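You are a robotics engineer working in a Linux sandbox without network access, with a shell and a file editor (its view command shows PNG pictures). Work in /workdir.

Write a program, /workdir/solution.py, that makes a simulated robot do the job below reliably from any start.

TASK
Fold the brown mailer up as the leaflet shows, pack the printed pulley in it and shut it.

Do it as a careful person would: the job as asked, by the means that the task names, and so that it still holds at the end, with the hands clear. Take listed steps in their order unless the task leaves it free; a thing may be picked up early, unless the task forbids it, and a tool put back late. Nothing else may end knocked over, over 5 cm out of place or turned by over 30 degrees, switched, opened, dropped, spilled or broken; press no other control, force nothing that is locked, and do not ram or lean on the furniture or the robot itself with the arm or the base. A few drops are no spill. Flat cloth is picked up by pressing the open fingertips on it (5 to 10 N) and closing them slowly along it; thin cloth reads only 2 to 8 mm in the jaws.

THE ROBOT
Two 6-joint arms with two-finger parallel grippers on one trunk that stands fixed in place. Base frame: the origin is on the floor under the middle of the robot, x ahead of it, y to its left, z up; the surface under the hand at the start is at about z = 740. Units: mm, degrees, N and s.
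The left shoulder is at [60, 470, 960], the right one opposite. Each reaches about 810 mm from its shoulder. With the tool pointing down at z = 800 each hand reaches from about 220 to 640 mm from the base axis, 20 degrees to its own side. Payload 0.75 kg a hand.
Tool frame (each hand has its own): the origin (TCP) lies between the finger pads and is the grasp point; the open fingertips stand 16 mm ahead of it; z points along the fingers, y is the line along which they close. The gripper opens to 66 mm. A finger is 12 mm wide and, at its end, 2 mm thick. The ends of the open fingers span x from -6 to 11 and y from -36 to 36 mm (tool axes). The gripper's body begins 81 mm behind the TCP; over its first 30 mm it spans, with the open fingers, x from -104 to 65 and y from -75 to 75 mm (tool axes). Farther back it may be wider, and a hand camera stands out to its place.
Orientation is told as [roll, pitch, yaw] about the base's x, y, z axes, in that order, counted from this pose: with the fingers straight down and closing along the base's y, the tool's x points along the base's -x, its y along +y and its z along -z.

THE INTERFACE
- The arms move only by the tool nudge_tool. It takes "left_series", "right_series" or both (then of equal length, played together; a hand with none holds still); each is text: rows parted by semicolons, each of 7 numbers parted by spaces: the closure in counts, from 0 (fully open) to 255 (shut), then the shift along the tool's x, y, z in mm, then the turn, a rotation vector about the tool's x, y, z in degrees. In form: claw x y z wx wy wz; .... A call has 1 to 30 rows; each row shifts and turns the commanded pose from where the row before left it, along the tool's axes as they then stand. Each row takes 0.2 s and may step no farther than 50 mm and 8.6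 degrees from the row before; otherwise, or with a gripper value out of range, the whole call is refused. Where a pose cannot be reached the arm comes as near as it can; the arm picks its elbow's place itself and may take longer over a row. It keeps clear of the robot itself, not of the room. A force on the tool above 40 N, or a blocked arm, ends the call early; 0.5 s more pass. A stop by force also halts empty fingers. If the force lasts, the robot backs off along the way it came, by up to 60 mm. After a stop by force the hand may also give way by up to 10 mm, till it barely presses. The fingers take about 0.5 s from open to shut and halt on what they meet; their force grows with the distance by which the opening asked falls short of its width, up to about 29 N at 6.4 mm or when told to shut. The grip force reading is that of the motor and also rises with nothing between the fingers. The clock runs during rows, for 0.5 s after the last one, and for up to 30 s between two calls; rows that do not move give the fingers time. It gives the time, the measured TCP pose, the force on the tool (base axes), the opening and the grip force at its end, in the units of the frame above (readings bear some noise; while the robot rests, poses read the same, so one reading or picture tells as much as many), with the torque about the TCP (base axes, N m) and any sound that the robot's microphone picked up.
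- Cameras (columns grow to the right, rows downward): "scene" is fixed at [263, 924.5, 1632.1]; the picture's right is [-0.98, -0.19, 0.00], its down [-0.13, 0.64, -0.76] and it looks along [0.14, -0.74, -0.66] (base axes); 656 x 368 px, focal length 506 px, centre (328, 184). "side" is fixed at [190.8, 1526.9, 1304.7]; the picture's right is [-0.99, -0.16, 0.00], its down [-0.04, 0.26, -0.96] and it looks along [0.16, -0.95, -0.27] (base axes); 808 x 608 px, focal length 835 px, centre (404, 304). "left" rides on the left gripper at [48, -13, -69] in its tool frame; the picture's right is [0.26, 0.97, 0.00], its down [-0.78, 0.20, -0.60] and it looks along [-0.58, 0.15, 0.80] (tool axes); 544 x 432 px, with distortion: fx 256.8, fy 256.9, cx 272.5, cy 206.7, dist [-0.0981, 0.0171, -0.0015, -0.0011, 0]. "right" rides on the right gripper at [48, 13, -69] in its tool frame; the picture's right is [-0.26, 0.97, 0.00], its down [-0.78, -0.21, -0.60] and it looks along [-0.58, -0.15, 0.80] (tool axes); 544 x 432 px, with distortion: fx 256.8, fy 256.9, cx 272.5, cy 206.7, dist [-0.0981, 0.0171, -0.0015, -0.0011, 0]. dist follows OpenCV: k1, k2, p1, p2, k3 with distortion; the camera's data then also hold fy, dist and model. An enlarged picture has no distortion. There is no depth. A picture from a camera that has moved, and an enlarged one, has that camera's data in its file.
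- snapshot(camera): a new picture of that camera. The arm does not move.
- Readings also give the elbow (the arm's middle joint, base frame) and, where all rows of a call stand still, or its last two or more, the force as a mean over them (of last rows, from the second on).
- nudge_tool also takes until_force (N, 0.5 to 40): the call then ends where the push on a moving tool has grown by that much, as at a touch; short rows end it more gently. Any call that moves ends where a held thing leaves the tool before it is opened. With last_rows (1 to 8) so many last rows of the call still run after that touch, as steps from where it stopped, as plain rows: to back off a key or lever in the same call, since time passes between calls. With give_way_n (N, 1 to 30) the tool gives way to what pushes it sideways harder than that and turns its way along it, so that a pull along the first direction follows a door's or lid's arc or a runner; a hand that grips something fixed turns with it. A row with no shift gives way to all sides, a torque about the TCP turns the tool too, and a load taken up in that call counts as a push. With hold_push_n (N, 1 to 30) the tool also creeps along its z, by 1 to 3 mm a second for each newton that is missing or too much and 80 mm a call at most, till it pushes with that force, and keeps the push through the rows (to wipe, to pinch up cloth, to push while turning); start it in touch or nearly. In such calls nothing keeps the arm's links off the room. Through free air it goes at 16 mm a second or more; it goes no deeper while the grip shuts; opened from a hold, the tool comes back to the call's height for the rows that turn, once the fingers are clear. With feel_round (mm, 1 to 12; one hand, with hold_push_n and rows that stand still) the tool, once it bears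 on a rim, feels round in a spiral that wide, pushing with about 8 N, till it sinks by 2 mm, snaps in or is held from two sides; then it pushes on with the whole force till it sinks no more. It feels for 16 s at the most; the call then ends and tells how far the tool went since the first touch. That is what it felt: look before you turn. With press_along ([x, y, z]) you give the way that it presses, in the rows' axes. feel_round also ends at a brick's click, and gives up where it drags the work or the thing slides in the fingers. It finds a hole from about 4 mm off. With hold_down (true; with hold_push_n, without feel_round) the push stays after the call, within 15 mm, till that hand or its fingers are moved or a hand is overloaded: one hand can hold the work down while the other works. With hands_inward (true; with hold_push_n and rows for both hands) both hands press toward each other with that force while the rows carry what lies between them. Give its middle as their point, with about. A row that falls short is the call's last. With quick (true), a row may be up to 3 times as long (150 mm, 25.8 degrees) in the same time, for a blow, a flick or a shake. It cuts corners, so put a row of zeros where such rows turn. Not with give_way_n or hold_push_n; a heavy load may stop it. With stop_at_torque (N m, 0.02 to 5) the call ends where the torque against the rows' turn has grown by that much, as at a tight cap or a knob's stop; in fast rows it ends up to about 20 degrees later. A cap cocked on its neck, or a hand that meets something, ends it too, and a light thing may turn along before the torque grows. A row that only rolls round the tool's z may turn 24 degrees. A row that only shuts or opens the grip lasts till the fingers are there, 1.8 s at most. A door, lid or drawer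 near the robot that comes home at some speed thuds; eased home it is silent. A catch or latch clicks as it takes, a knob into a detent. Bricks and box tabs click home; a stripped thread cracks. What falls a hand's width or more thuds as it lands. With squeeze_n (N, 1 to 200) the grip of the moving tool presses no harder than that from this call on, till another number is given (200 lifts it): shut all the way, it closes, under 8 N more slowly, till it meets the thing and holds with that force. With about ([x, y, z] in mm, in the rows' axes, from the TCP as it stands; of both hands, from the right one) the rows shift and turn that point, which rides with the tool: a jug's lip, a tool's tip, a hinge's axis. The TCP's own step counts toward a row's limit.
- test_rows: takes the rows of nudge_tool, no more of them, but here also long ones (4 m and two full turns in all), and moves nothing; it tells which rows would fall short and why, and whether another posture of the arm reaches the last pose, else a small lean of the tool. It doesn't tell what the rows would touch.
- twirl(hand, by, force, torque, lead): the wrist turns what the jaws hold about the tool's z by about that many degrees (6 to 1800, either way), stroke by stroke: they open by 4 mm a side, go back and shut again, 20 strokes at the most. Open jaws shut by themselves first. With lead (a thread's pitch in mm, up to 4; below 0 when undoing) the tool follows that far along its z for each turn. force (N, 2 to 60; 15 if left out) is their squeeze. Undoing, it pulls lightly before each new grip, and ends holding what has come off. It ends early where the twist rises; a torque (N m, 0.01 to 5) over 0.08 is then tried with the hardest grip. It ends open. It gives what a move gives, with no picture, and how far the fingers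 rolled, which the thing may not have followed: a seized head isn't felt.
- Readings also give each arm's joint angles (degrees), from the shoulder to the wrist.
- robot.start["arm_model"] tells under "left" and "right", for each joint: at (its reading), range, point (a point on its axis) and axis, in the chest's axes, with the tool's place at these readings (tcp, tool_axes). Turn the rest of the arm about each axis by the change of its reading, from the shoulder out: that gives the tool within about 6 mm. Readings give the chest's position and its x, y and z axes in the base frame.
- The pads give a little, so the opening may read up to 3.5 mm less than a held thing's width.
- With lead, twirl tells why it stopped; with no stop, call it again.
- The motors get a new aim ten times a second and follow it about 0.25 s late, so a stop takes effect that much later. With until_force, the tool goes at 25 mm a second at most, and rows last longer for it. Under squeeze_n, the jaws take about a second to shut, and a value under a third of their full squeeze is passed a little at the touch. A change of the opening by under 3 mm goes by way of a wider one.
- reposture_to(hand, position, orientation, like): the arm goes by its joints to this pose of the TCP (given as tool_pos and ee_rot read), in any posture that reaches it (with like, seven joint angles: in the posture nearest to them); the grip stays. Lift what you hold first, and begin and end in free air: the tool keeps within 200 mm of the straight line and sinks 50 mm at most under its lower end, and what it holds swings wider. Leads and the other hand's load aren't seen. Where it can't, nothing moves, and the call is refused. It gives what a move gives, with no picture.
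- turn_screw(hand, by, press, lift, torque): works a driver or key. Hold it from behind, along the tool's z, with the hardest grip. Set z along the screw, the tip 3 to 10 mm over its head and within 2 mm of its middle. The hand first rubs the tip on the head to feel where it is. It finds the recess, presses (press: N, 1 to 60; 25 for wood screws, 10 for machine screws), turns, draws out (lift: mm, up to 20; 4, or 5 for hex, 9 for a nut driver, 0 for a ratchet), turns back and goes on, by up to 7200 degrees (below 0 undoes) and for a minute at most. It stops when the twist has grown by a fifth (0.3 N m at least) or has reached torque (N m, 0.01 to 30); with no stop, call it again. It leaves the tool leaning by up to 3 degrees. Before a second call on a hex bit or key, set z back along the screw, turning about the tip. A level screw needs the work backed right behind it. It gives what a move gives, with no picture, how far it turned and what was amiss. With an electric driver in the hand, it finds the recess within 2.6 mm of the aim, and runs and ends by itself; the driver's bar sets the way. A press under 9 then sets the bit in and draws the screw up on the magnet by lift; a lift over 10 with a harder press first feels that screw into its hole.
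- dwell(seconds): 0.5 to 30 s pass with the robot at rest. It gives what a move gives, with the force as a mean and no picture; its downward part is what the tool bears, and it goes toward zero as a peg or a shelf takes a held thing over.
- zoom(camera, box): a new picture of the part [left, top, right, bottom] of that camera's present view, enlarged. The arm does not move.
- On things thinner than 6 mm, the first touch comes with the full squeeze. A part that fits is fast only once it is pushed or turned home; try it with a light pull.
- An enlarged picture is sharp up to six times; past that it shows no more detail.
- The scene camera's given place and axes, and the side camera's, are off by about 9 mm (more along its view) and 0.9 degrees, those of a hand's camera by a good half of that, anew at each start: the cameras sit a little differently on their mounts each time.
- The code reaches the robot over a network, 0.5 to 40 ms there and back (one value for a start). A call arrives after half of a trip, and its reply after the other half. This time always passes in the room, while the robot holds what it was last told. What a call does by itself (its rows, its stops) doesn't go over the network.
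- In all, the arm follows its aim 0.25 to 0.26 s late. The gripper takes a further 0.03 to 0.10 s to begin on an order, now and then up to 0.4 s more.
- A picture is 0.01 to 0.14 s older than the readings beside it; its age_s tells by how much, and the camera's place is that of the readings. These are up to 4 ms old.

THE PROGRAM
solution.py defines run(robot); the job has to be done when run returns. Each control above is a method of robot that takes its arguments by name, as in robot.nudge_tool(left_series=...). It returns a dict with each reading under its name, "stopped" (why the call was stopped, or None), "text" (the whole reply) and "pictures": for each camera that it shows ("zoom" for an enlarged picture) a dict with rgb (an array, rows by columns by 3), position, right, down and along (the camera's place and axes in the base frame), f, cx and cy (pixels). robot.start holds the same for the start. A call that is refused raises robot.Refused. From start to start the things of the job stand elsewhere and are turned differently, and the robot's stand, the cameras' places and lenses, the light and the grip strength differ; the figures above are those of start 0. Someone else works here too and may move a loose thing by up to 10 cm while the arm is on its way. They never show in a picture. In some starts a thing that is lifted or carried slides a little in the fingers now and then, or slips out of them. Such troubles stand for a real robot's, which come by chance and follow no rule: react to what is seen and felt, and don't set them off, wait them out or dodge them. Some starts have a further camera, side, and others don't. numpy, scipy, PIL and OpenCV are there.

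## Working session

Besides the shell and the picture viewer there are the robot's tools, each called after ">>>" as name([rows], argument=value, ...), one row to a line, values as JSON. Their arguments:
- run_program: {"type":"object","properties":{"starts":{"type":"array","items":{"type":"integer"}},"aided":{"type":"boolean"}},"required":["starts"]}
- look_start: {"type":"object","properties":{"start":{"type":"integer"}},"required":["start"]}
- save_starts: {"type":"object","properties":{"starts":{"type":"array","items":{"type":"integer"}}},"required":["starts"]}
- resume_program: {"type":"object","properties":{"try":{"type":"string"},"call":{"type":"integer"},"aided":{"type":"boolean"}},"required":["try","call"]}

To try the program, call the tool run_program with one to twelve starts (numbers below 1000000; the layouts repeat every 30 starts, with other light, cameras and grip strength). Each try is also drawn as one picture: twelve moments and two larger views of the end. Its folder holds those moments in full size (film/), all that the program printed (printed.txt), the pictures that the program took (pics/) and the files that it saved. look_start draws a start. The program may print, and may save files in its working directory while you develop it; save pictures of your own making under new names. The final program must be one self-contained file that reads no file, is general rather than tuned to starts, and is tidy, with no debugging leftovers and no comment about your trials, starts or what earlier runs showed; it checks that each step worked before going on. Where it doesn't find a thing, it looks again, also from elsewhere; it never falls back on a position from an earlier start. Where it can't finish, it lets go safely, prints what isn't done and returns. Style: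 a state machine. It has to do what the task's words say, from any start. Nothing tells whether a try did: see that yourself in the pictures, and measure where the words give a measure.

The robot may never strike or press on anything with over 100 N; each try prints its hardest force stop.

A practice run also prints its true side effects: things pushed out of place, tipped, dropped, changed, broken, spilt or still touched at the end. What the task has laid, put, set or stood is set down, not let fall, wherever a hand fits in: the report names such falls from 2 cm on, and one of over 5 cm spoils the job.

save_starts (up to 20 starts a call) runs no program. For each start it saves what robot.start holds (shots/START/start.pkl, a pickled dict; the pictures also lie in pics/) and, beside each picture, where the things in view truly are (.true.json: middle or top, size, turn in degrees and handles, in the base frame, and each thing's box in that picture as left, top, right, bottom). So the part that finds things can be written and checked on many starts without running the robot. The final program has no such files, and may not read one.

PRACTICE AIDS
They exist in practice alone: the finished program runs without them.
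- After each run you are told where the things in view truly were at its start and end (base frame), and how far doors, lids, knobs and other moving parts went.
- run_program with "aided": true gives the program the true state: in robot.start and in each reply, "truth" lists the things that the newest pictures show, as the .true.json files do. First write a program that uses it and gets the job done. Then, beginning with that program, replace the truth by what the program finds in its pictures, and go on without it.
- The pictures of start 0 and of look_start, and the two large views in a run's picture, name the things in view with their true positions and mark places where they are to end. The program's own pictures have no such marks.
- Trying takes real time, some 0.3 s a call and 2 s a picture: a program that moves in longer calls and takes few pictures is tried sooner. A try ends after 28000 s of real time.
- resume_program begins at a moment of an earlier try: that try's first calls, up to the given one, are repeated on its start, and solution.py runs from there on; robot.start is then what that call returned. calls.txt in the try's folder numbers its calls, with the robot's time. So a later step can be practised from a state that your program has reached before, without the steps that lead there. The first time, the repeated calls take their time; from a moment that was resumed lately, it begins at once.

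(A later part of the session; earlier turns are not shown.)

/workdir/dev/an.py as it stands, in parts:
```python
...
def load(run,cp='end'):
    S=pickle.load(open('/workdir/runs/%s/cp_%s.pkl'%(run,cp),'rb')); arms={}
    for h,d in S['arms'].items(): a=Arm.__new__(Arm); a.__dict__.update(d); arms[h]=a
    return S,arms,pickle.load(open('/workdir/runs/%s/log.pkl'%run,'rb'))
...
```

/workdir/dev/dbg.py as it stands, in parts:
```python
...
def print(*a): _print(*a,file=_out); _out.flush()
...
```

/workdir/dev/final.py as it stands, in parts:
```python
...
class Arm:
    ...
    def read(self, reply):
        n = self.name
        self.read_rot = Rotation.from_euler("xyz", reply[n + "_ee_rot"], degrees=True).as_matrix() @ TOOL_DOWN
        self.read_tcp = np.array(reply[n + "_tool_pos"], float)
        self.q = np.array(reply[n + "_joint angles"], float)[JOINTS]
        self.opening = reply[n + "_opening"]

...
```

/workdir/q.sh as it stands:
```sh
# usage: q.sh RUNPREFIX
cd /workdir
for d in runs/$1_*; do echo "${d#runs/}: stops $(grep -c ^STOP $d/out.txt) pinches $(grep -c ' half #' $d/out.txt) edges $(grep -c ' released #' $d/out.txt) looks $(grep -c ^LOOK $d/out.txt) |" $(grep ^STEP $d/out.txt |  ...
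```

>>> run_program(starts=[1020,127,98,124,135,121,134,138], aided=true)

```text
start 1020: the program ran to its end; ended at 1023 s after 544 calls; force stops 0; side effects: none; picture: runs/074_start1020/film.png
truly, at the start (base frame, mm): brown mailer middle [392.0, -29.0, 741.0], turned -110.0 degrees; printed pulley middle [548.0, 286.0, 756.0], turned 83.0 degrees; brown mailer inside top [396.0, -30.0, 743.0], turned -110.0 degrees; brown mailer right outer wall middle [352.0, -137.0, 741.0], turned to -0.0 degrees (shut 90.0, open 0.0); brown mailer right back ear middle [428.0, -158.0, 741.0], turned to 0.0 degrees (shut 90.0, open 0.0); brown mailer right wall top middle [342.0, -165.0, 741.0], turned to 0.0 degrees (shut 90.0, open 0.0); brown mailer back wall middle [468.0, -57.0, 741.0], turned to -0.0 degrees (shut 90.0, open 0.0); brown mailer right inner wall middle [331.0, -192.0, 741.0], turned to 0.0 degrees (shut 90.0, open 0.0); brown mailer right front ear middle [280.0, -103.0, 741.0], turned to -0.0 degrees (shut 90.0, open 0.0); brown mailer right lid wing middle [509.0, -175.0, 741.0], turned to 0.0 degrees (shut 90.0, open 0.0); brown mailer front wall middle [317.0, -1.0, 741.0], turned to 0.0 degrees (shut 90.0, open 0.0); brown mailer lid middle [541.0, -84.0, 741.0], turned to -0.0 degrees (shut 90.0, open 0.0); brown mailer left back ear middle [504.0, 45.0, 741.0], turned to 0.0 degrees (shut 90.0, open 0.0); brown mailer left outer wall middle [432.0, 79.0, 741.0], turned to -0.0 degrees (shut 90.0, open 0.0); brown mailer tuck flap middle [612.0, -110.0, 741.0], turned to -0.0 degrees (shut 90.0, open 0.0); brown mailer left lid wing middle [576.0, 6.0, 741.0], turned to 0.0 degrees (shut 90.0, open 0.0)
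truly, at the end (base frame, mm): brown mailer middle [377.0, -23.0, 741.0], turned -97.0 degrees; printed pulley middle [387.0, -23.0, 755.0], turned 7.0 degrees; brown mailer inside top [381.0, -23.0, 743.0], turned -97.0 degrees; brown mailer left wall top middle [388.0, 62.0, 795.0], turned to 87.4 degrees (shut 90.0, open 0.0); brown mailer right wall top middle [367.0, -107.0, 794.0], turned to 93.1 degrees (shut 90.0, open 0.0); brown mailer left front ear middle [357.0, 66.0, 767.0], turned to 89.5 degrees (shut 90.0, open 0.0); brown mailer right front ear middle [336.0, -103.0, 767.0], turned to 89.5 degrees (shut 90.0, open 0.0); brown mailer left lid wing middle [387.0, 53.0, 773.0], turned to 93.3 degrees (shut 90.0, open 0.0); brown mailer left outer wall middle [388.0, 65.0, 768.0], turned to 89.5 degrees (shut 90.0, open 0.0); brown mailer left inner wall middle [387.0, 58.0, 769.0], turned to 91.8 degrees (shut 90.0, open 0.0); brown mailer right outer wall middle [366.0, -110.0, 768.0], turned to 89.5 degrees (shut 90.0, open 0.0); brown mailer right lid wing middle [368.0, -99.0, 773.0], turned to 91.2 degrees (shut 90.0, open 0.0); brown mailer right inner wall middle [367.0, -103.0, 768.0], turned to 86.1 degrees (shut 90.0, open 0.0); brown mailer left back ear middle [418.0, 58.0, 766.0], turned to 89.5 degrees (shut 90.0, open 0.0); brown mailer right back ear middle [396.0, -111.0, 766.0], turned to 89.5 degrees (shut 90.0, open 0.0); brown mailer lid middle [378.0, -23.0, 792.0], turned to 91.1 degrees (shut 90.0, open 0.0)
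truly, parts that move: brown mailer right outer wall turns from 90 (shut) to 0 (open) degrees: -0 at the start, -0.1 to 90.5 on the way, 89.5 at the end; brown mailer right back ear turns from 90 (shut) to 0 (open) degrees: 0 at the start, -22.2 to 145.4 on the way, 89.5 at the end; brown mailer right wall top turns from 90 (shut) to 0 (open) degrees: 0 at the start, -1 to 97.6 on the way, 93.1 at the end; brown mailer back wall turns from 90 (shut) to 0 (open) degrees: -0 at the start, -0 to 91.5 on the way, 91.4 at the end; brown mailer right inner wall turns from 90 (shut) to 0 (open) degrees: 0 at the start, 0 to 110.9 on the way, 86.1 at the end; brown mailer right front ear turns from 90 (shut) to 0 (open) degrees: -0 at the start, -14.8 to 150.4 on the way, 89.5 at the end; brown mailer right lid wing turns from 90 (shut) to 0 (open) degrees: 0 at the start, -9.1 to 153.3 on the way, 91.2 at the end; brown mailer front wall turns from 90 (shut) to 0 (open) degrees: 0 at the start, 0 to 141.8 on the way, 88.9 at the end

start 127: the program ran to its end; ended at 1116 s after 579 calls; force stops 0; side effects: none; picture: runs/074_start127/film.png
truly, at the start (base frame, mm): brown mailer middle [300.0, -136.0, 741.0], turned -117.0 degrees; printed pulley middle [533.0, 20.0, 756.0], turned 121.0 degrees; brown mailer inside top [304.0, -137.0, 743.0], turned -117.0 degrees; brown mailer right lid wing middle [400.0, -294.0, 741.0], turned to 0.0 degrees (shut 90.0, open 0.0); brown mailer right back ear middle [322.0, -268.0, 741.0], turned to 0.0 degrees (shut 90.0, open 0.0); mailer leaflet middle [561.0, -530.0, 873.0], turned -123.0 degrees; brown mailer lid middle [443.0, -207.0, 741.0], turned to -0.0 degrees (shut 90.0, open 0.0); brown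 mailer right wall top middle [235.0, -265.0, 741.0], turned to 0.0 degrees (shut 90.0, open 0.0); brown mailer right inner wall middle [222.0, -291.0, 741.0], turned to 0.0 degrees (shut 90.0, open 0.0); brown mailer right outer wall middle [249.0, -238.0, 741.0], turned to -0.0 degrees (shut 90.0, open 0.0); brown mailer tuck flap middle [510.0, -241.0, 741.0], turned to -0.0 degrees (shut 90.0, open 0.0); brown mailer back wall middle [372.0, -172.0, 741.0], turned to -0.0 degrees (shut 90.0, open 0.0); brown mailer right front ear middle [181.0, -197.0, 741.0], turned to -0.0 degrees (shut 90.0, open 0.0); brown mailer left lid wing middle [487.0, -122.0, 741.0], turned to 0.0 degrees (shut 90.0, open 0.0); brown mailer left back ear middle [420.0, -74.0, 741.0], turned to 0.0 degrees (shut 90.0, open 0.0); brown mailer front wall middle [229.0, -100.0, 741.0], turned to 0.0 degrees (shut 90.0, open 0.0)
truly, at the end (base frame, mm): brown mailer middle [366.0, -23.0, 741.0], turned -94.0 degrees; printed pulley middle [376.0, -25.0, 755.0], turned -165.0 degrees; brown mailer inside top [370.0, -23.0, 743.0], turned -94.0 degrees; brown mailer left wall top middle [371.0, 62.0, 795.0], turned to 84.7 degrees (shut 90.0, open 0.0); brown mailer right wall top middle [361.0, -108.0, 794.0], turned to 92.6 degrees (shut 90.0, open 0.0); brown mailer left front ear middle [341.0, 64.0, 767.0], turned to 89.5 degrees (shut 90.0, open 0.0); brown mailer left outer wall middle [372.0, 66.0, 768.0], turned to 89.5 degrees (shut 90.0, open 0.0); brown mailer right front ear middle [330.0, -106.0, 767.0], turned to 89.5 degrees (shut 90.0, open 0.0); brown mailer left lid wing middle [373.0, 53.0, 773.0], turned to 93.5 degrees (shut 90.0, open 0.0); brown mailer left inner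 wall middle [371.0, 59.0, 769.0], turned to 94.5 degrees (shut 90.0, open 0.0); brown mailer right outer wall middle [361.0, -111.0, 768.0], turned to 89.5 degrees (shut 90.0, open 0.0); brown mailer right lid wing middle [364.0, -99.0, 773.0], turned to 91.5 degrees (shut 90.0, open 0.0); brown mailer right inner wall middle [361.0, -104.0, 768.0], turned to 86.6 degrees (shut 90.0, open 0.0); brown mailer left back ear middle [402.0, 60.0, 767.0], turned to 89.5 degrees (shut 90.0, open 0.0); brown mailer right back ear middle [392.0, -110.0, 767.0], turned to 89.5 degrees (shut 90.0, open 0.0); brown mailer lid middle [369.0, -23.0, 792.0], turned to 93.5 degrees (shut 90.0, open 0.0)
truly, parts that move: brown mailer right lid wing turns from 90 (shut) to 0 (open) degrees: 0 at the start, -6.4 to 153.8 on the way, 91.5 at the end; brown mailer right back ear turns from 90 (shut) to 0 (open) degrees: 0 at the start, -22.4 to 144.7 on the way, 89.5 at the end; brown mailer lid turns from 90 (shut) to 0 (open) degrees: -0 at the start, -0.1 to 93.6 on the way, 93.5 at the end; brown mailer right wall top turns from 90 (shut) to 0 (open) degrees: 0 at the start, -1.2 to 95.3 on the way, 92.6 at the end; brown mailer right inner wall turns from 90 (shut) to 0 (open) degrees: 0 at the start, 0 to 109 on the way, 86.6 at the end; brown mailer right outer wall turns from 90 (shut) to 0 (open) degrees: -0 at the start, -2.2 to 90.6 on the way, 89.5 at the end; brown mailer tuck flap turns from 90 (shut) to 0 (open) degrees: -0 at the start, -11.5 to 118.7 on the way, 85.7 at the end; brown mailer back wall turns from 90 (shut) to 0 (open) degrees: -0 at the start, -0 to 89 on the way, 89 at the end

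start 98: the program ran to its end; ended at 1033 s after 525 calls; force stops 1, the hardest at 40 N; side effects: none; picture: runs/074_start98/film.png
truly, at the start (base frame, mm): brown mailer middle [370.0, -92.0, 741.0], turned -140.0 degrees; printed pulley middle [593.0, 118.0, 756.0], turned -162.0 degrees; brown mailer inside top [373.0, -95.0, 743.0], turned -140.0 degrees; brown mailer right outer wall middle [281.0, -165.0, 741.0], turned to -0.0 degrees (shut 90.0, open 0.0); brown mailer right wall top middle [258.0, -184.0, 741.0], turned to 0.0 degrees (shut 90.0, open 0.0); brown mailer right back ear middle [337.0, -222.0, 741.0], turned to 0.0 degrees (shut 90.0, open 0.0); brown mailer right inner wall middle [236.0, -203.0, 741.0], turned to 0.0 degrees (shut 90.0, open 0.0); brown mailer right front ear middle [236.0, -100.0, 741.0], turned to -0.0 degrees (shut 90.0, open 0.0); brown mailer back wall middle [421.0, -154.0, 741.0], turned to -0.0 degrees (shut 90.0, open 0.0); brown mailer right lid wing middle [398.0, -277.0, 741.0], turned to 0.0 degrees (shut 90.0, open 0.0); brown mailer front wall middle [319.0, -30.0, 741.0], turned to 0.0 degrees (shut 90.0, open 0.0); brown mailer lid middle [472.0, -215.0, 741.0], turned to -0.0 degrees (shut 90.0, open 0.0); brown mailer left back ear middle [504.0, -84.0, 741.0], turned to 0.0 degrees (shut 90.0, open 0.0); brown mailer left outer wall middle [459.0, -19.0, 741.0], turned to -0.0 degrees (shut 90.0, open 0.0); brown mailer left front ear middle [403.0, 38.0, 741.0], turned to -0.0 degrees (shut 90.0, open 0.0); brown mailer tuck flap middle [520.0, -273.0, 741.0], turned to -0.0 degrees (shut 90.0, open 0.0)
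truly, at the end (base frame, mm): brown mailer middle [374.0, -45.0, 741.0], turned -104.0 degrees; printed pulley middle [377.0, -49.0, 755.0], turned -107.0 degrees; brown mailer inside top [378.0, -46.0, 743.0], turned -104.0 degrees; brown mailer right wall top middle [354.0, -128.0, 794.0], turned to 93.6 degrees (shut 90.0, open 0.0); brown mailer left wall top middle [394.0, 37.0, 795.0], turned to 87.6 degrees (shut 90.0, open 0.0); brown mailer right front ear middle [324.0, -121.0, 767.0], turned to 89.5 degrees (shut 90.0, open 0.0); brown mailer right lid wing middle [356.0, -120.0, 773.0], turned to 91.3 degrees (shut 90.0, open 0.0); brown mailer right outer wall middle [353.0, -131.0, 768.0], turned to 89.5 degrees (shut 90.0, open 0.0); brown mailer left front ear middle [364.0, 45.0, 767.0], turned to 89.5 degrees (shut 90.0, open 0.0); brown mailer right inner wall middle [355.0, -125.0, 768.0], turned to 85.7 degrees (shut 90.0, open 0.0); brown mailer left outer wall middle [395.0, 41.0, 768.0], turned to 89.5 degrees (shut 90.0, open 0.0); brown mailer left lid wing middle [392.0, 28.0, 773.0], turned to 93.8 degrees (shut 90.0, open 0.0); brown mailer left inner wall middle [393.0, 34.0, 769.0], turned to 91.6 degrees (shut 90.0, open 0.0); brown mailer right back ear middle [383.0, -135.0, 766.0], turned to 89.5 degrees (shut 90.0, open 0.0); brown mailer left back ear middle [423.0, 30.0, 766.0], turned to 89.5 degrees (shut 90.0, open 0.0); brown mailer lid middle [374.0, -45.0, 792.0], turned to 91.0 degrees (shut 90.0, open 0.0)
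truly, parts that move: brown mailer right outer wall turns from 90 (shut) to 0 (open) degrees: -0 at the start, -0.1 to 90.5 on the way, 89.5 at the end; brown mailer right wall top turns from 90 (shut) to 0 (open) degrees: 0 at the start, -1 to 95 on the way, 93.6 at the end; brown mailer right back ear turns from 90 (shut) to 0 (open) degrees: 0 at the start, -27.8 to 143.1 on the way, 89.5 at the end; brown mailer right inner wall turns from 90 (shut) to 0 (open) degrees: 0 at the start, 0 to 110.3 on the way, 85.7 at the end; brown mailer right front ear turns from 90 (shut) to 0 (open) degrees: -0 at the start, -2.6 to 147.8 on the way, 89.5 at the end; brown mailer back wall turns from 90 (shut) to 0 (open) degrees: -0 at the start, -0 to 91.5 on the way, 91.4 at the end; brown mailer right lid wing turns from 90 (shut) to 0 (open) degrees: 0 at the start, -9.5 to 153.1 on the way, 91.3 at the end; brown mailer front wall turns from 90 (shut) to 0 (open) degrees: 0 at the start, 0 to 135.7 on the way, 88.9 at the end

start 124: the program ran to its end; ended at 987 s after 491 calls; force stops 0; side effects: none; picture: runs/074_start124/film.png
truly, at the start (base frame, mm): brown mailer middle [387.0, 30.0, 741.0], turned -68.0 degrees; printed pulley middle [435.0, 297.0, 756.0], turned 10.0 degrees; brown mailer inside top [391.0, 32.0, 743.0], turned -68.0 degrees; brown mailer front wall middle [313.0, 1.0, 741.0], turned to 0.0 degrees (shut 90.0, open 0.0); brown mailer right front ear middle [354.0, -100.0, 741.0], turned to -0.0 degrees (shut 90.0, open 0.0); brown mailer right outer wall middle [430.0, -76.0, 741.0], turned to -0.0 degrees (shut 90.0, open 0.0); brown mailer right wall top middle [441.0, -104.0, 741.0], turned to 0.0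 degrees (shut 90.0, open 0.0); brown mailer left inner wall middle [323.0, 192.0, 741.0], turned to 0.0 degrees (shut 90.0, open 0.0); brown mailer left wall top middle [334.0, 165.0, 741.0], turned to 0.0 degrees (shut 90.0, open 0.0); brown mailer left outer wall middle [345.0, 137.0, 741.0], turned to -0.0 degrees (shut 90.0, open 0.0); brown mailer left back ear middle [421.0, 161.0, 741.0], turned to 0.0 degrees (shut 90.0, open 0.0); brown mailer right inner wall middle [452.0, -131.0, 741.0], turned to 0.0 degrees (shut 90.0, open 0.0); brown mailer back wall middle [462.0, 60.0, 741.0], turned to -0.0 degrees (shut 90.0, open 0.0); brown mailer left front ear middle [274.0, 102.0, 741.0], turned to -0.0 degrees (shut 90.0, open 0.0); brown mailer right back ear middle [501.0, -41.0, 741.0], turned to 0.0 degrees (shut 90.0, open 0.0); order tray middle [435.0, 297.0, 745.0], turned 10.0 degrees
truly, at the end (base frame, mm): brown mailer middle [370.0, -13.0, 741.0], turned -95.0 degrees; printed pulley middle [377.0, -16.0, 755.0], turned -79.0 degrees; brown mailer inside top [374.0, -13.0, 743.0], turned -95.0 degrees; brown mailer left wall top middle [376.0, 72.0, 795.0], turned to 87.6 degrees (shut 90.0, open 0.0); brown mailer right wall top middle [363.0, -98.0, 795.0], turned to 88.9 degrees (shut 90.0, open 0.0); brown mailer left front ear middle [346.0, 74.0, 767.0], turned to 89.5 degrees (shut 90.0, open 0.0); brown mailer left lid wing middle [376.0, 63.0, 773.0], turned to 92.9 degrees (shut 90.0, open 0.0); brown mailer left outer wall middle [377.0, 75.0, 768.0], turned to 89.5 degrees (shut 90.0, open 0.0); brown mailer left inner wall middle [376.0, 68.0, 769.0], turned to 91.6 degrees (shut 90.0, open 0.0); brown mailer right front ear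 middle [332.0, -95.0, 767.0], turned to 89.5 degrees (shut 90.0, open 0.0); brown mailer right lid wing middle [364.0, -89.0, 773.0], turned to 90.9 degrees (shut 90.0, open 0.0); brown mailer right outer wall middle [363.0, -101.0, 768.0], turned to 89.5 degrees (shut 90.0, open 0.0); brown mailer right inner wall middle [363.0, -94.0, 769.0], turned to 90.3 degrees (shut 90.0, open 0.0); brown mailer left back ear middle [406.0, 70.0, 766.0], turned to 89.5 degrees (shut 90.0, open 0.0); brown mailer right back ear middle [393.0, -100.0, 766.0], turned to 89.5 degrees (shut 90.0, open 0.0); brown mailer lid middle [370.0, -13.0, 792.0], turned to 91.1 degrees (shut 90.0, open 0.0)
truly, parts that move: brown mailer front wall turns from 90 (shut) to 0 (open) degrees: 0 at the start, 0 to 142.4 on the way, 88.9 at the end; brown mailer right front ear turns from 90 (shut) to 0 (open) degrees: -0 at the start, -17.3 to 147.2 on the way, 89.5 at the end; brown mailer right outer wall turns from 90 (shut) to 0 (open) degrees: -0 at the start, -0.1 to 90.5 on the way, 89.5 at the end; brown mailer right wall top turns from 90 (shut) to 0 (open) degrees: 0 at the start, -0.9 to 98.1 on the way, 88.9 at the end; brown mailer left inner wall turns from 90 (shut) to 0 (open) degrees: 0 at the start, 0 to 109.4 on the way, 91.6 at the end; brown mailer left wall top turns from 90 (shut) to 0 (open) degrees: 0 at the start, -1 to 98 on the way, 87.6 at the end; brown mailer left outer wall turns from 90 (shut) to 0 (open) degrees: -0 at the start, -1.6 to 90.5 on the way, 89.5 at the end; brown mailer left back ear turns from 90 (shut) to 0 (open) degrees: 0 at the start, -27.8 to 144.1 on the way, 89.5 at the end

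start 135: the program ran to its end; ended at 1036 s after 522 calls; force stops 0; side effects: none; picture: runs/074_start135/film.png
truly, at the start (base frame, mm): brown mailer middle [260.0, 38.0, 741.0], turned -75.0 degrees; printed pulley middle [498.0, 308.0, 756.0], turned -69.0 degrees; brown mailer inside top [264.0, 39.0, 743.0], turned -75.0 degrees; brown mailer right outer wall middle [289.0, -73.0, 741.0], turned to -0.0 degrees (shut 90.0, open 0.0); brown mailer back wall middle [338.0, 59.0, 741.0], turned to -0.0 degrees (shut 90.0, open 0.0); order tray middle [498.0, 308.0, 745.0], turned -69.0 degrees; brown mailer right back ear middle [364.0, -47.0, 741.0], turned to 0.0 degrees (shut 90.0, open 0.0); brown mailer right wall top middle [296.0, -102.0, 741.0], turned to 0.0 degrees (shut 90.0, open 0.0); brown mailer front wall middle [182.0, 18.0, 741.0], turned to 0.0 degrees (shut 90.0, open 0.0); brown mailer right front ear middle [211.0, -87.0, 741.0], turned to -0.0 degrees (shut 90.0, open 0.0); brown mailer right inner wall middle [304.0, -130.0, 741.0], turned to 0.0 degrees (shut 90.0, open 0.0); brown mailer lid middle [414.0, 79.0, 741.0], turned to -0.0 degrees (shut 90.0, open 0.0); brown mailer right lid wing middle [439.0, -14.0, 741.0], turned to 0.0 degrees (shut 90.0, open 0.0); brown mailer left outer wall middle [231.0, 149.0, 741.0], turned to -0.0 degrees (shut 90.0, open 0.0); brown mailer left back ear middle [309.0, 163.0, 741.0], turned to 0.0 degrees (shut 90.0, open 0.0); brown mailer left front ear middle [156.0, 123.0, 741.0], turned to -0.0 degrees (shut 90.0, open 0.0)
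truly, at the end (base frame, mm): brown mailer middle [357.0, -36.0, 741.0], turned -95.0 degrees; printed pulley middle [365.0, -38.0, 755.0], turned -160.0 degrees; brown mailer inside top [361.0, -36.0, 743.0], turned -95.0 degrees; brown mailer right wall top middle [349.0, -121.0, 794.0], turned to 93.4 degrees (shut 90.0, open 0.0); brown mailer left wall top middle [365.0, 49.0, 795.0], turned to 88.0 degrees (shut 90.0, open 0.0); brown mailer right front ear middle [318.0, -118.0, 767.0], turned to 89.5 degrees (shut 90.0, open 0.0); brown mailer right outer wall middle [349.0, -124.0, 768.0], turned to 89.5 degrees (shut 90.0, open 0.0); brown mailer right lid wing middle [354.0, -113.0, 773.0], turned to 91.5 degrees (shut 90.0, open 0.0); brown mailer left front ear middle [334.0, 52.0, 767.0], turned to 89.4 degrees (shut 90.0, open 0.0); brown mailer right inner wall middle [349.0, -117.0, 768.0], turned to 85.8 degrees (shut 90.0, open 0.0); brown mailer left outer wall middle [365.0, 52.0, 768.0], turned to 89.4 degrees (shut 90.0, open 0.0); brown mailer left lid wing middle [369.0, 39.0, 773.0], turned to 93.2 degrees (shut 90.0, open 0.0); brown mailer left inner wall middle [365.0, 45.0, 769.0], turned to 91.2 degrees (shut 90.0, open 0.0); brown mailer right back ear middle [381.0, -124.0, 768.0], turned to 89.4 degrees (shut 90.0, open 0.0); brown mailer left back ear middle [397.0, 46.0, 768.0], turned to 89.4 degrees (shut 90.0, open 0.0); brown mailer lid middle [362.0, -36.0, 792.0], turned to 96.0 degrees (shut 90.0, open 0.0)
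truly, parts that move: brown mailer right outer wall turns from 90 (shut) to 0 (open) degrees: -0 at the start, -0.1 to 90.5 on the way, 89.5 at the end; brown mailer back wall turns from 90 (shut) to 0 (open) degrees: -0 at the start, -0 to 89.1 on the way, 86.5 at the end; brown mailer right back ear turns from 90 (shut) to 0 (open) degrees: 0 at the start, -27.8 to 142.9 on the way, 89.4 at the end; brown mailer right wall top turns from 90 (shut) to 0 (open) degrees: 0 at the start, -0.9 to 98.1 on the way, 93.4 at the end; brown mailer front wall turns from 90 (shut) to 0 (open) degrees: 0 at the start, 0 to 140 on the way, 89.1 at the end; brown mailer right front ear turns from 90 (shut) to 0 (open) degrees: -0 at the start, -11.1 to 147.9 on the way, 89.5 at the end; brown mailer right inner wall turns from 90 (shut) to 0 (open) degrees: 0 at the start, 0 to 109.8 on the way, 85.8 at the end; brown mailer lid turns from 90 (shut) to 0 (open) degrees: -0 at the start, -0.1 to 96 on the way, 96 at the end

start 121: the program ran to its end; ended at 989 s after 498 calls; force stops 0; side effects: none; picture: runs/074_start121/film.png
truly, at the start (base frame, mm): brown mailer middle [393.0, 18.0, 741.0], turned -96.0 degrees; printed pulley middle [562.0, 301.0, 756.0], turned 72.0 degrees; brown mailer inside top [397.0, 17.0, 743.0], turned -96.0 degrees; order tray middle [562.0, 301.0, 745.0], turned 72.0 degrees; brown mailer right front ear middle [304.0, -83.0, 741.0], turned to -0.0 degrees (shut 90.0, open 0.0); brown mailer right outer wall middle [382.0, -97.0, 741.0], turned to -0.0 degrees (shut 90.0, open 0.0); brown mailer right wall top middle [379.0, -127.0, 741.0], turned to 0.0 degrees (shut 90.0, open 0.0); brown mailer right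 inner wall middle [376.0, -156.0, 741.0], turned to 0.0 degrees (shut 90.0, open 0.0); brown mailer left inner wall middle [410.0, 191.0, 741.0], turned to 0.0 degrees (shut 90.0, open 0.0); brown mailer front wall middle [313.0, 25.0, 741.0], turned to 0.0 degrees (shut 90.0, open 0.0); brown mailer right back ear middle [461.0, -98.0, 741.0], turned to 0.0 degrees (shut 90.0, open 0.0); brown mailer left wall top middle [407.0, 162.0, 741.0], turned to 0.0 degrees (shut 90.0, open 0.0); brown mailer back wall middle [473.0, 10.0, 741.0], turned to -0.0 degrees (shut 90.0, open 0.0); brown mailer left outer wall middle [404.0, 132.0, 741.0], turned to -0.0 degrees (shut 90.0, open 0.0); brown mailer left back ear middle [482.0, 118.0, 741.0], turned to 0.0 degrees (shut 90.0, open 0.0); brown mailer right lid wing middle [543.0, -94.0, 741.0], turned to 0.0 degrees (shut 90.0, open 0.0)
truly, at the end (base frame, mm): brown mailer middle [384.0, -13.0, 741.0], turned -93.0 degrees; printed pulley middle [386.0, -16.0, 755.0], turned -2.0 degrees; brown mailer inside top [388.0, -13.0, 743.0], turned -93.0 degrees; brown mailer left wall top middle [389.0, 72.0, 795.0], turned to 88.6 degrees (shut 90.0, open 0.0); brown mailer right wall top middle [380.0, -98.0, 795.0], turned to 87.1 degrees (shut 90.0, open 0.0); brown mailer left front ear middle [358.0, 74.0, 767.0], turned to 89.5 degrees (shut 90.0, open 0.0); brown mailer left outer wall middle [389.0, 76.0, 768.0], turned to 89.4 degrees (shut 90.0, open 0.0); brown mailer left lid wing middle [393.0, 63.0, 773.0], turned to 92.1 degrees (shut 90.0, open 0.0); brown mailer left inner wall middle [388.0, 69.0, 769.0], turned to 90.6 degrees (shut 90.0, open 0.0); brown mailer right front ear middle [350.0,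 -96.0, 767.0], turned to 89.5 degrees (shut 90.0, open 0.0); brown mailer left back ear middle [421.0, 71.0, 768.0], turned to 89.4 degrees (shut 90.0, open 0.0); brown mailer right outer wall middle [380.0, -101.0, 768.0], turned to 89.4 degrees (shut 90.0, open 0.0); brown mailer right lid wing middle [385.0, -90.0, 773.0], turned to 90.6 degrees (shut 90.0, open 0.0); brown mailer right inner wall middle [380.0, -94.0, 769.0], turned to 92.1 degrees (shut 90.0, open 0.0); brown mailer lid middle [389.0, -13.0, 792.0], turned to 96.1 degrees (shut 90.0, open 0.0); brown mailer right back ear middle [412.0, -99.0, 768.0], turned to 89.4 degrees (shut 90.0, open 0.0)
truly, parts that move: brown mailer right front ear turns from 90 (shut) to 0 (open) degrees: -0 at the start, -6.7 to 151.5 on the way, 89.5 at the end; brown mailer right outer wall turns from 90 (shut) to 0 (open) degrees: -0 at the start, -0.1 to 90.5 on the way, 89.4 at the end; brown mailer right wall top turns from 90 (shut) to 0 (open) degrees: 0 at the start, -1 to 97.8 on the way, 87.1 at the end; brown mailer right inner wall turns from 90 (shut) to 0 (open) degrees: 0 at the start, 0 to 109.1 on the way, 92.1 at the end; brown mailer left inner wall turns from 90 (shut) to 0 (open) degrees: 0 at the start, 0 to 109.1 on the way, 90.6 at the end; brown mailer front wall turns from 90 (shut) to 0 (open) degrees: 0 at the start, 0 to 137.9 on the way, 89.8 at the end; brown mailer right back ear turns from 90 (shut) to 0 (open) degrees: 0 at the start, -26.4 to 143.8 on the way, 89.4 at the end; brown mailer left wall top turns from 90 (shut) to 0 (open) degrees: 0 at the start, -1 to 97.8 on the way, 88.6 at the end

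start 134: the program ran to its end; ended at 897 s after 445 calls; force stops 0; side effects: none; picture: runs/074_start134/film.png
truly, at the start (base frame, mm): brown mailer middle [257.0, -7.0, 741.0], turned -92.0 degrees; printed pulley middle [449.0, 318.0, 756.0], turned 101.0 degrees; brown mailer inside top [261.0, -7.0, 743.0], turned -92.0 degrees; order tray middle [449.0, 318.0, 745.0], turned 101.0 degrees; brown mailer back wall middle [338.0, -10.0, 741.0], turned to -0.0 degrees (shut 90.0, open 0.0); brown mailer right back ear middle [333.0, -118.0, 741.0], turned to 0.0 degrees (shut 90.0, open 0.0); brown mailer lid middle [417.0, -12.0, 741.0], turned to -0.0 degrees (shut 90.0, open 0.0); brown mailer right lid wing middle [415.0, -108.0, 741.0], turned to 0.0 degrees (shut 90.0, open 0.0); brown mailer right outer wall middle [254.0, -122.0, 741.0], turned to -0.0 degrees (shut 90.0, open 0.0); brown mailer right wall top middle [253.0, -152.0, 741.0], turned to 0.0 degrees (shut 90.0, open 0.0); brown mailer tuck flap middle [492.0, -14.0, 741.0], turned to -0.0 degrees (shut 90.0, open 0.0); brown mailer left inner wall middle [262.0, 167.0, 741.0], turned to 0.0 degrees (shut 90.0, open 0.0); brown mailer left back ear middle [340.0, 99.0, 741.0], turned to 0.0 degrees (shut 90.0, open 0.0); brown mailer left lid wing middle [421.0, 84.0, 741.0], turned to 0.0 degrees (shut 90.0, open 0.0); brown mailer right inner wall middle [252.0, -181.0, 741.0], turned to 0.0 degrees (shut 90.0, open 0.0); brown mailer left wall top middle [262.0, 138.0, 741.0], turned to 0.0 degrees (shut 90.0, open 0.0)
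truly, at the end (base frame, mm): brown mailer middle [385.0, -10.0, 741.0], turned -96.0 degrees; printed pulley middle [392.0, -14.0, 755.0], turned 11.0 degrees; brown mailer inside top [389.0, -11.0, 743.0], turned -96.0 degrees; brown mailer left wall top middle [393.0, 74.0, 795.0], turned to 87.9 degrees (shut 90.0, open 0.0); brown mailer right wall top middle [376.0, -95.0, 794.0], turned to 93.0 degrees (shut 90.0, open 0.0); brown mailer left front ear middle [363.0, 77.0, 767.0], turned to 89.5 degrees (shut 90.0, open 0.0); brown mailer right front ear middle [346.0, -92.0, 767.0], turned to 89.5 degrees (shut 90.0, open 0.0); brown mailer left lid wing middle [392.0, 65.0, 773.0], turned to 93.7 degrees (shut 90.0, open 0.0); brown mailer left outer wall middle [394.0, 78.0, 768.0], turned to 89.5 degrees (shut 90.0, open 0.0); brown mailer right outer wall middle [376.0, -98.0, 768.0], turned to 89.5 degrees (shut 90.0, open 0.0); brown mailer right lid wing middle [377.0, -87.0, 773.0], turned to 91.0 degrees (shut 90.0, open 0.0); brown mailer left inner wall middle [393.0, 71.0, 769.0], turned to 91.3 degrees (shut 90.0, open 0.0); brown mailer right inner wall middle [377.0, -91.0, 768.0], turned to 86.2 degrees (shut 90.0, open 0.0); brown mailer left back ear middle [423.0, 71.0, 766.0], turned to 89.5 degrees (shut 90.0, open 0.0); brown mailer right back ear middle [406.0, -98.0, 766.0], turned to 89.5 degrees (shut 90.0, open 0.0); brown mailer lid middle [385.0, -10.0, 792.0], turned to 91.1 degrees (shut 90.0, open 0.0)
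truly, parts that move: brown mailer back wall turns from 90 (shut) to 0 (open) degrees: -0 at the start, -0 to 91.5 on the way, 91.4 at the end; brown mailer right back ear turns from 90 (shut) to 0 (open) degrees: 0 at the start, -27.2 to 143.8 on the way, 89.5 at the end; brown mailer lid turns from 90 (shut) to 0 (open) degrees: -0 at the start, -0.6 to 91.1 on the way, 91.1 at the end; brown mailer right lid wing turns from 90 (shut) to 0 (open) degrees: 0 at the start, -9.8 to 152.8 on the way, 91 at the end; brown mailer right outer wall turns from 90 (shut) to 0 (open) degrees: -0 at the start, -0.1 to 90.5 on the way, 89.5 at the end; brown mailer right wall top turns from 90 (shut) to 0 (open) degrees: 0 at the start, -1 to 98.1 on the way, 93 at the end; brown mailer tuck flap turns from 90 (shut) to 0 (open) degrees: -0 at the start, -13.3 to 113.7 on the way, 88.5 at the end; brown mailer left inner wall turns from 90 (shut) to 0 (open) degrees: 0 at the start, 0 to 110.3 on the way, 91.3 at the end

start 138: the program ran to its end; ended at 997 s after 513 calls; force stops 0; side effects: none; picture: runs/074_start138/film.png
truly, at the start (base frame, mm): brown mailer middle [300.0, -10.0, 741.0], turned -106.0 degrees; printed pulley middle [296.0, 298.0, 756.0], turned 68.0 degrees; brown mailer inside top [304.0, -11.0, 743.0], turned -106.0 degrees; order tray middle [296.0, 298.0, 745.0], turned 68.0 degrees; brown mailer left inner wall middle [348.0, 157.0, 741.0], turned to 0.0 degrees (shut 90.0, open 0.0); brown mailer left wall top middle [340.0, 129.0, 741.0], turned to 0.0 degrees (shut 90.0, open 0.0); brown mailer front wall middle [223.0, 12.0, 741.0], turned to 0.0 degrees (shut 90.0, open 0.0); brown mailer left back ear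 middle [406.0, 72.0, 741.0], turned to 0.0 degrees (shut 90.0, open 0.0); brown mailer left outer wall middle [332.0, 100.0, 741.0], turned to -0.0 degrees (shut 90.0, open 0.0); brown mailer back wall middle [378.0, -33.0, 741.0], turned to -0.0 degrees (shut 90.0, open 0.0); brown mailer right outer wall middle [268.0, -121.0, 741.0], turned to -0.0 degrees (shut 90.0, open 0.0); brown mailer right front ear middle [194.0, -93.0, 741.0], turned to -0.0 degrees (shut 90.0, open 0.0); brown mailer right wall top middle [260.0, -149.0, 741.0], turned to 0.0 degrees (shut 90.0, open 0.0); brown mailer right back ear middle [346.0, -136.0, 741.0], turned to 0.0 degrees (shut 90.0, open 0.0); brown mailer left lid wing middle [481.0, 38.0, 741.0], turned to 0.0 degrees (shut 90.0, open 0.0); brown mailer left front ear middle [254.0, 116.0, 741.0], turned to -0.0 degrees (shut 90.0, open 0.0)
truly, at the end (base frame, mm): brown mailer middle [375.0, -25.0, 741.0], turned -98.0 degrees; printed pulley middle [383.0, -25.0, 755.0], turned -22.0 degrees; brown mailer inside top [379.0, -25.0, 743.0], turned -98.0 degrees; brown mailer right wall top middle [363.0, -109.0, 794.0], turned to 93.8 degrees (shut 90.0, open 0.0); brown mailer left wall top middle [387.0, 60.0, 794.0], turned to 90.6 degrees (shut 90.0, open 0.0); brown mailer left front ear middle [356.0, 64.0, 767.0], turned to 89.5 degrees (shut 90.0, open 0.0); brown mailer right front ear middle [333.0, -105.0, 767.0], turned to 89.5 degrees (shut 90.0, open 0.0); brown mailer right lid wing middle [365.0, -100.0, 773.0], turned to 91.7 degrees (shut 90.0, open 0.0); brown mailer right outer wall middle [363.0, -112.0, 768.0], turned to 89.5 degrees (shut 90.0, open 0.0); brown mailer left lid wing middle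 [386.0, 51.0, 773.0], turned to 92.3 degrees (shut 90.0, open 0.0); brown mailer left outer wall middle [387.0, 63.0, 768.0], turned to 89.5 degrees (shut 90.0, open 0.0); brown mailer right inner wall middle [364.0, -105.0, 768.0], turned to 85.5 degrees (shut 90.0, open 0.0); brown mailer left inner wall middle [386.0, 56.0, 768.0], turned to 88.6 degrees (shut 90.0, open 0.0); brown mailer right back ear middle [393.0, -113.0, 766.0], turned to 89.5 degrees (shut 90.0, open 0.0); brown mailer left back ear middle [417.0, 55.0, 766.0], turned to 89.5 degrees (shut 90.0, open 0.0); brown mailer lid middle [375.0, -25.0, 792.0], turned to 91.0 degrees (shut 90.0, open 0.0)
truly, parts that move: brown mailer left inner wall turns from 90 (shut) to 0 (open) degrees: 0 at the start, 0 to 109.8 on the way, 88.6 at the end; brown mailer left wall top turns from 90 (shut) to 0 (open) degrees: 0 at the start, -0.9 to 95.9 on the way, 90.6 at the end; brown mailer front wall turns from 90 (shut) to 0 (open) degrees: 0 at the start, 0 to 139.1 on the way, 88.9 at the end; brown mailer left back ear turns from 90 (shut) to 0 (open) degrees: 0 at the start, -29.4 to 145 on the way, 89.5 at the end; brown mailer left outer wall turns from 90 (shut) to 0 (open) degrees: -0 at the start, -0.4 to 90.5 on the way, 89.5 at the end; brown mailer back wall turns from 90 (shut) to 0 (open) degrees: -0 at the start, -0 to 91.5 on the way, 91.4 at the end; brown mailer right outer wall turns from 90 (shut) to 0 (open) degrees: -0 at the start, -0.1 to 90.5 on the way, 89.5 at the end; brown mailer right front ear turns from 90 (shut) to 0 (open) degrees: -0 at the start, -9.3 to 148.6 on the way, 89.5 at the end
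```

```bash
cd /workdir; sh q.sh 074
```

```text
074_start1020: stops 2 pinches 2 edges 10 looks 16 | 2 move the mailer within reach | 1
074_start121: stops 1 pinches 3 edges 6 looks 16 | 2 move the mailer within reach | 1
074_start124: stops 1 pinches 7 edges 2 looks 17 | 3 move the mailer within reach | 1
074_start127: stops 2 pinches 5 edges 7 looks 20 | 4 move the mailer within reach 2 raise the front wall 2 shut the lid | Trouble: the right front ear is not in the grip 1
074_start134: stops 0 pinches 2 edges 2 looks 15 | | 1
074_start135: stops 1 pinches 6 edges 3 looks 18 | 3 shut the lid | 1
074_start138: stops 1 pinches 4 edges 8 looks 15 | | 1
074_start98: stops 3 pinches 7 edges 6 looks 17 | 3 move the mailer within reach | 1
```

```bash
cd /workdir/dev; cat > op4.py <<'EOF'
import sys,glob,re,pickle
for d in sorted(sum([glob.glob('/workdir/runs/%s*'%a) for a in sys.argv[1:]],[])):
    t=open(d+'/out.txt').read(); t=t[max(t.find('STEP shut the lid'),0):]; log={n:r for n,_,_,r in pickle.load(open(d+'/log.pkl','rb'))}; o=[]; x0=None
    for l in t.split('\n'):
        m=re.match(r'   f\[.*?#(\d+) . \[.*?\] lag \[(.*?)\]',l)
        if m:
            T={t['name']:t for t in log[int(m[1])].get('truth',[])}; g=lambda k:T.get('brown mailer '+k,{}).get('now',-1); x=T.get('brown mailer',{}).get('centre',[0])[0]; x0=x0 or x
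            lag=[float(v) for v in m[2].split()]
            if g('lid')>40 or not T: o.append('%.0f,%.0f'%(g('lid'),g('tuck flap'))+('[%d]'%(x-x0) if abs(x-x0)>2 else '')+('(%.0f %.0f %.0f)'%tuple(lag) if max(map(abs,lag))>5 else ''))
        elif l[:4] in('LOOK','STOP'): o.append('\n    '+l[:70])
    print(d[-8:],' '.join(o))
EOF
python3 op4.py 074
```

```text
tart1020 41,118 51,124 58,124 61,123 67,117(2 -2 6) 70,115 73,102(-6 -3 2) 80,98 81,97 84,95 89,90 91,88 91,88 
    LOOK #542 0.99 (379 -17 -7) lid=95 flap=90 | err [1.1 1.5 -0.1] lid=95
start121 45,101 52,101 61,102 67,102 70,99 75,97 78,96 78,96(-11 -6 2) 78,96(-11 -8 -1) 84,93 91,88 95,84 96,83 96,83 
    LOOK #496 0.99 (388 -11 -2) lid=100 flap=92 | err [1.4 1.1 0.6] 
start124 41,114 51,116 59,116 61,115 66,112 69,110 70,106(-8 -3 0) 76,100(-9 -8 4) 80,98 84,95 88,91 90,90 91,88 
    LOOK #489 1.00 (375 -13 -5) lid=94 flap=90 | err [0.7 0.3 0.4] 
start127 50,84(11 4 0) 62,80(13 5 5) 
    LOOK #539 0.99 (366 -24 -3) lid=28 flap=56 | err [0.1 -0.9 0.8]  40,113 48,118 56,119 63,118 66,118 70,117 73,115 72,110(-12 -4 0) 76,98(-7 -4 -0) 80,97 87,92(6 2 1) 90,90 93,86 94,86 
    LOOK #577 0.98 (366 -23 -3) lid=96 flap=93 | err [-0.2 0.4 1.2] 
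start134 42,112 50,114 57,114 60,114 67,112(4 1 6) 69,110 69,103(-7 -4 0) 75,101(-7 -9 3) 79,99 84,95 86,93 91,88 91,88 
    LOOK #443 1.00 (387 -15 -7) lid=95 flap=90 | err [-0.0 0.4 -0.7] lid=9
start135 49,81(9 4 -1) 62,74(12 5 6) 
    LOOK #463 1.00 (357 -35 -5) lid=29 flap=54 | err [0.5 0.3 -0.1]  41,72 42,79 41,88 42,93 44,99 51,102 59,105 64,104 69,104 73,104 77,103 77,96(-9 -6 2) 77,96(-16 -9 -0) 
    LOOK #493 1.00 (356 -35 -6) lid=77 flap=102 | err [-1.1 -0.0 -0.7] fla 
    LOOK #496 1.00 (356 -35 -6) lid=77 flap=99 | err [-0.7 -0.3 -0.7]  77,96 85,92 90,88 95,84 96,83 96,83 
    LOOK #520 0.99 (357 -34 -6) lid=98 flap=93 | err [-0.3 0.5 -0.5] F=93!
start138 43,117 53,120 60,121 63,121 69,116(3 -0 6) 71,114 71,103(-6 -4 -0) 77,100(-6 -5 2) 81,98 85,94 89,91 91,88 91,88 
    LOOK #511 0.99 (374 -19 -8) lid=92 flap=90 | err [0.3 0.7 0.4] 
_start98 42,116 52,119 60,119 63,119 69,116 71,114 71,102(-6 -5 0) 77,100(-5 -7 2) 80,98 84,95 88,91 91,88 91,88 
    LOOK #523 1.00 (371 -44 -13) lid=92 flap=90 | err [0.8 -0.5 0.5] 
```

```bash
cd /workdir/runs; for s in 127 135 121 134; do echo == $s; sed -n '/STEP shut the lid/,$p' 074_start$s/out.txt | head -12 | tail -11 | sed 's/ [lr][a-z]*=[0-9]*\b/&/g' | cut -c1-112; grep -B1 'STEP shut the lid' 074_start$s/out.txt | head -1 | cut -c1-120; done
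```

```text
== 127
   rim #521 R [4 -82 57] lag [0.9 -2.3 -1.1] box 366,-24,-4 t0 rt=90 ri=91
   f[-0.4 0.3 -0.8] #527 L [37 -18 165] lag [-0.4 -1.0 -0.2] box 366,-23,-4 t0 lid=12 flap=62 rt=93 ri=87
   f[-0.3 -0.1 -1.9] #528 L [28 -18 153] lag [-1.5 -0.7 -2.8] lid=15 flap=77
   f[-0.1 -0.5 -2.5] #529 L [24 -18 141] lag [-0.5 -0.7 -1.2] lid=17 flap=89
   f[0.0 -0.7 -4] #530 L [21 -19 134] lag [-0.3 0.4 -2.6] lid=20 flap=97
   f[0.1 -0.9 -5] #531 L [17 -20 128] lag [-1.3 0.6 -4] lid=23 flap=99
   f[0.1 -1.4 -9] #532 L [11 -20 124] lag [-3 0.8 -8] B=86 lid=26
   f[1.9 -1.9 -9] #533 L [-10 -23 107] lag [11 4 0.1] lid=50 flap=84
   f[3 -1.3 -7] #534 L [-19 -23 95] lag [13 5 5] lid=62 flap=80
   shut #535 L [-17 -24 215] lag [-1.5 0.6 -0.2] R [5 -81 57] lag [-0.0 -3 -1.4] lid=30 flap=56
LOOK #539 0.99 (366 -24 -3) lid=28 flap=56 | err [0.1 -0.9 0.8] 
LOOK #515 0.98 (365 -25 -4) flap=50 | err [-0.2 -0.6 0.3] 
== 135
   rim #448 R [6 -82 56] lag [-0.5 -2.5 -0.3] rt=94 ri=87
   f[0.1 -0.5 -0.5] #451 L [42 -17 167] lag [-0.9 -1.6 -0.4] lid=9 flap=62
   f[-0.3 -0.5 -1.3] #452 L [30 -18 152] lag [-4 -1.3 -2.3] lid=14 flap=78
   f[0.0 -1.0 -2.3] #453 L [24 -19 142] lag [-0.1 -0.4 -2.0] lid=17 flap=88
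   f[0.4 -1.5 -3] #454 L [20 -19 133] lag [1.0 -0.1 -1.4] lid=20 flap=95
   f[0.4 -1.8 -5] #455 L [18 -19 128] lag [-2.6 -0.0 -5] lid=21 flap=98
   f[0.2 -2.1 -9] #456 L [13 -20 125] lag [-4 0.7 -9] lid=26
   f[1.7 -2.5 -10] #457 L [-8 -23 108] lag [9 4 -1.2] lid=49 flap=81
   f[2.6 -1.5 -7] #458 L [-17 -24 94] lag [12 5 6] lid=62 flap=74
   shut #459 L [-16 -24 212] lag [-0.7 0.9 1.8] R [6 -82 56] lag [-0.9 -2.9 0.5] lid=30 flap=56
LOOK #463 1.00 (357 -35 -5) lid=29 flap=54 | err [0.5 0.3 -0.1] 
LOOK #441 1.00 (357 -35 -5) flap=51 | err [0.2 0.2 -0.1] 
== 121
   rim #465 R [6 -84 56] lag [-0.6 -0.1 -0.2] box 383,-13,-3 t0 
   f[-0.3 0.3 0.7] #471 L [36 -18 163] lag [-0.3 -1.0 2.0] lid=14 flap=60
   f[-0.7 0.5 -0.2] #472 L [29 -19 153] lag [-2.6 -0.0 -2.7] lid=16 flap=75
   f[-0.8 0.4 -1.4] #473 L [25 -19 143] lag [-1.5 0.1 -3.0] lid=19 flap=87
   f[-0.5 0.1 -2.2] #474 L [20 -20 133] lag [1.0 0.6 -1.8] lid=23 flap=95
   f[0.2 -0.5 -3] #475 L [13 -20 125] lag [2.5 0.5 -1.4] box 384,-13,-3 t0 lid=29 flap=98
   f[-0.3 -0.0 -4] #476 L [11 -20 119] lag [-2.5 1.3 -4] lid=32 flap=104
   f[0.3 -0.2 -6] #477 L [-1.5 -21 110] lag [2.3 2.0 -3] lid=45 flap=101
   f[0.8 -0.2 -7] #478 L [-8 -21 102] lag [2.8 2.1 -1.7] lid=52
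   f[1.1 -0.1 -6] #479 L [-13 -20 92] lag [2.7 1.5 0.4] lid=61
   f[1.4 0.0 -6] #480 L [-17 -19 85] lag [3 1.2 1.2] lid=67
LOOK #461 1.00 (387 -13 -3) flap=48 | err [1.6 0.4 0.4] 
== 134
   rim #412 R [6 -84 56] lag [-0.8 -0.6 -0.2] 
   f[-0.5 0.4 -3] #418 L [41 -19 172] lag [-2.4 -0.6 -7] lid=10 flap=55
   f[0.0 -0.0 -4] #419 L [25 -19 151] lag [1.4 -0.1 -0.8] lid=15 flap=78
   f[-0.0 -0.1 -4] #420 L [25 -19 141] lag [-0.9 -0.3 -1.1] flap=91
   f[-0.3 -0.0 -4] #421 L [23 -19 132] lag [-1.6 -0.5 -0.7] lid=18 flap=100
   f[-0.3 -0.4 -6] #422 L [17 -19 127] lag [-1.8 -0.5 -4] lid=20
   f[-0.2 -0.9 -10] #423 L [12 -19 124] lag [-3 0.0 -9] B=90 flap=102
   f[-0.0 -0.9 -11] #424 L [0.4 -20 110] lag [0.4 1.5 -2.9] B=92 lid=33 flap=112
   f[0.4 -0.8 -11] #425 L [-7 -21 102] lag [2.3 2.3 -1.8] lid=42
   f[0.9 -0.6 -10] #426 L [-14 -21 94] lag [3 2.6 -0.9] lid=50 flap=114
   f[1.3 -0.5 -9] #427 L [-18 -20 85] lag [3 1.5 1.4] lid=57
LOOK #407 0.99 (387 -16 -7) flap=51 | err [-0.1 0.7 -0.8] 
```

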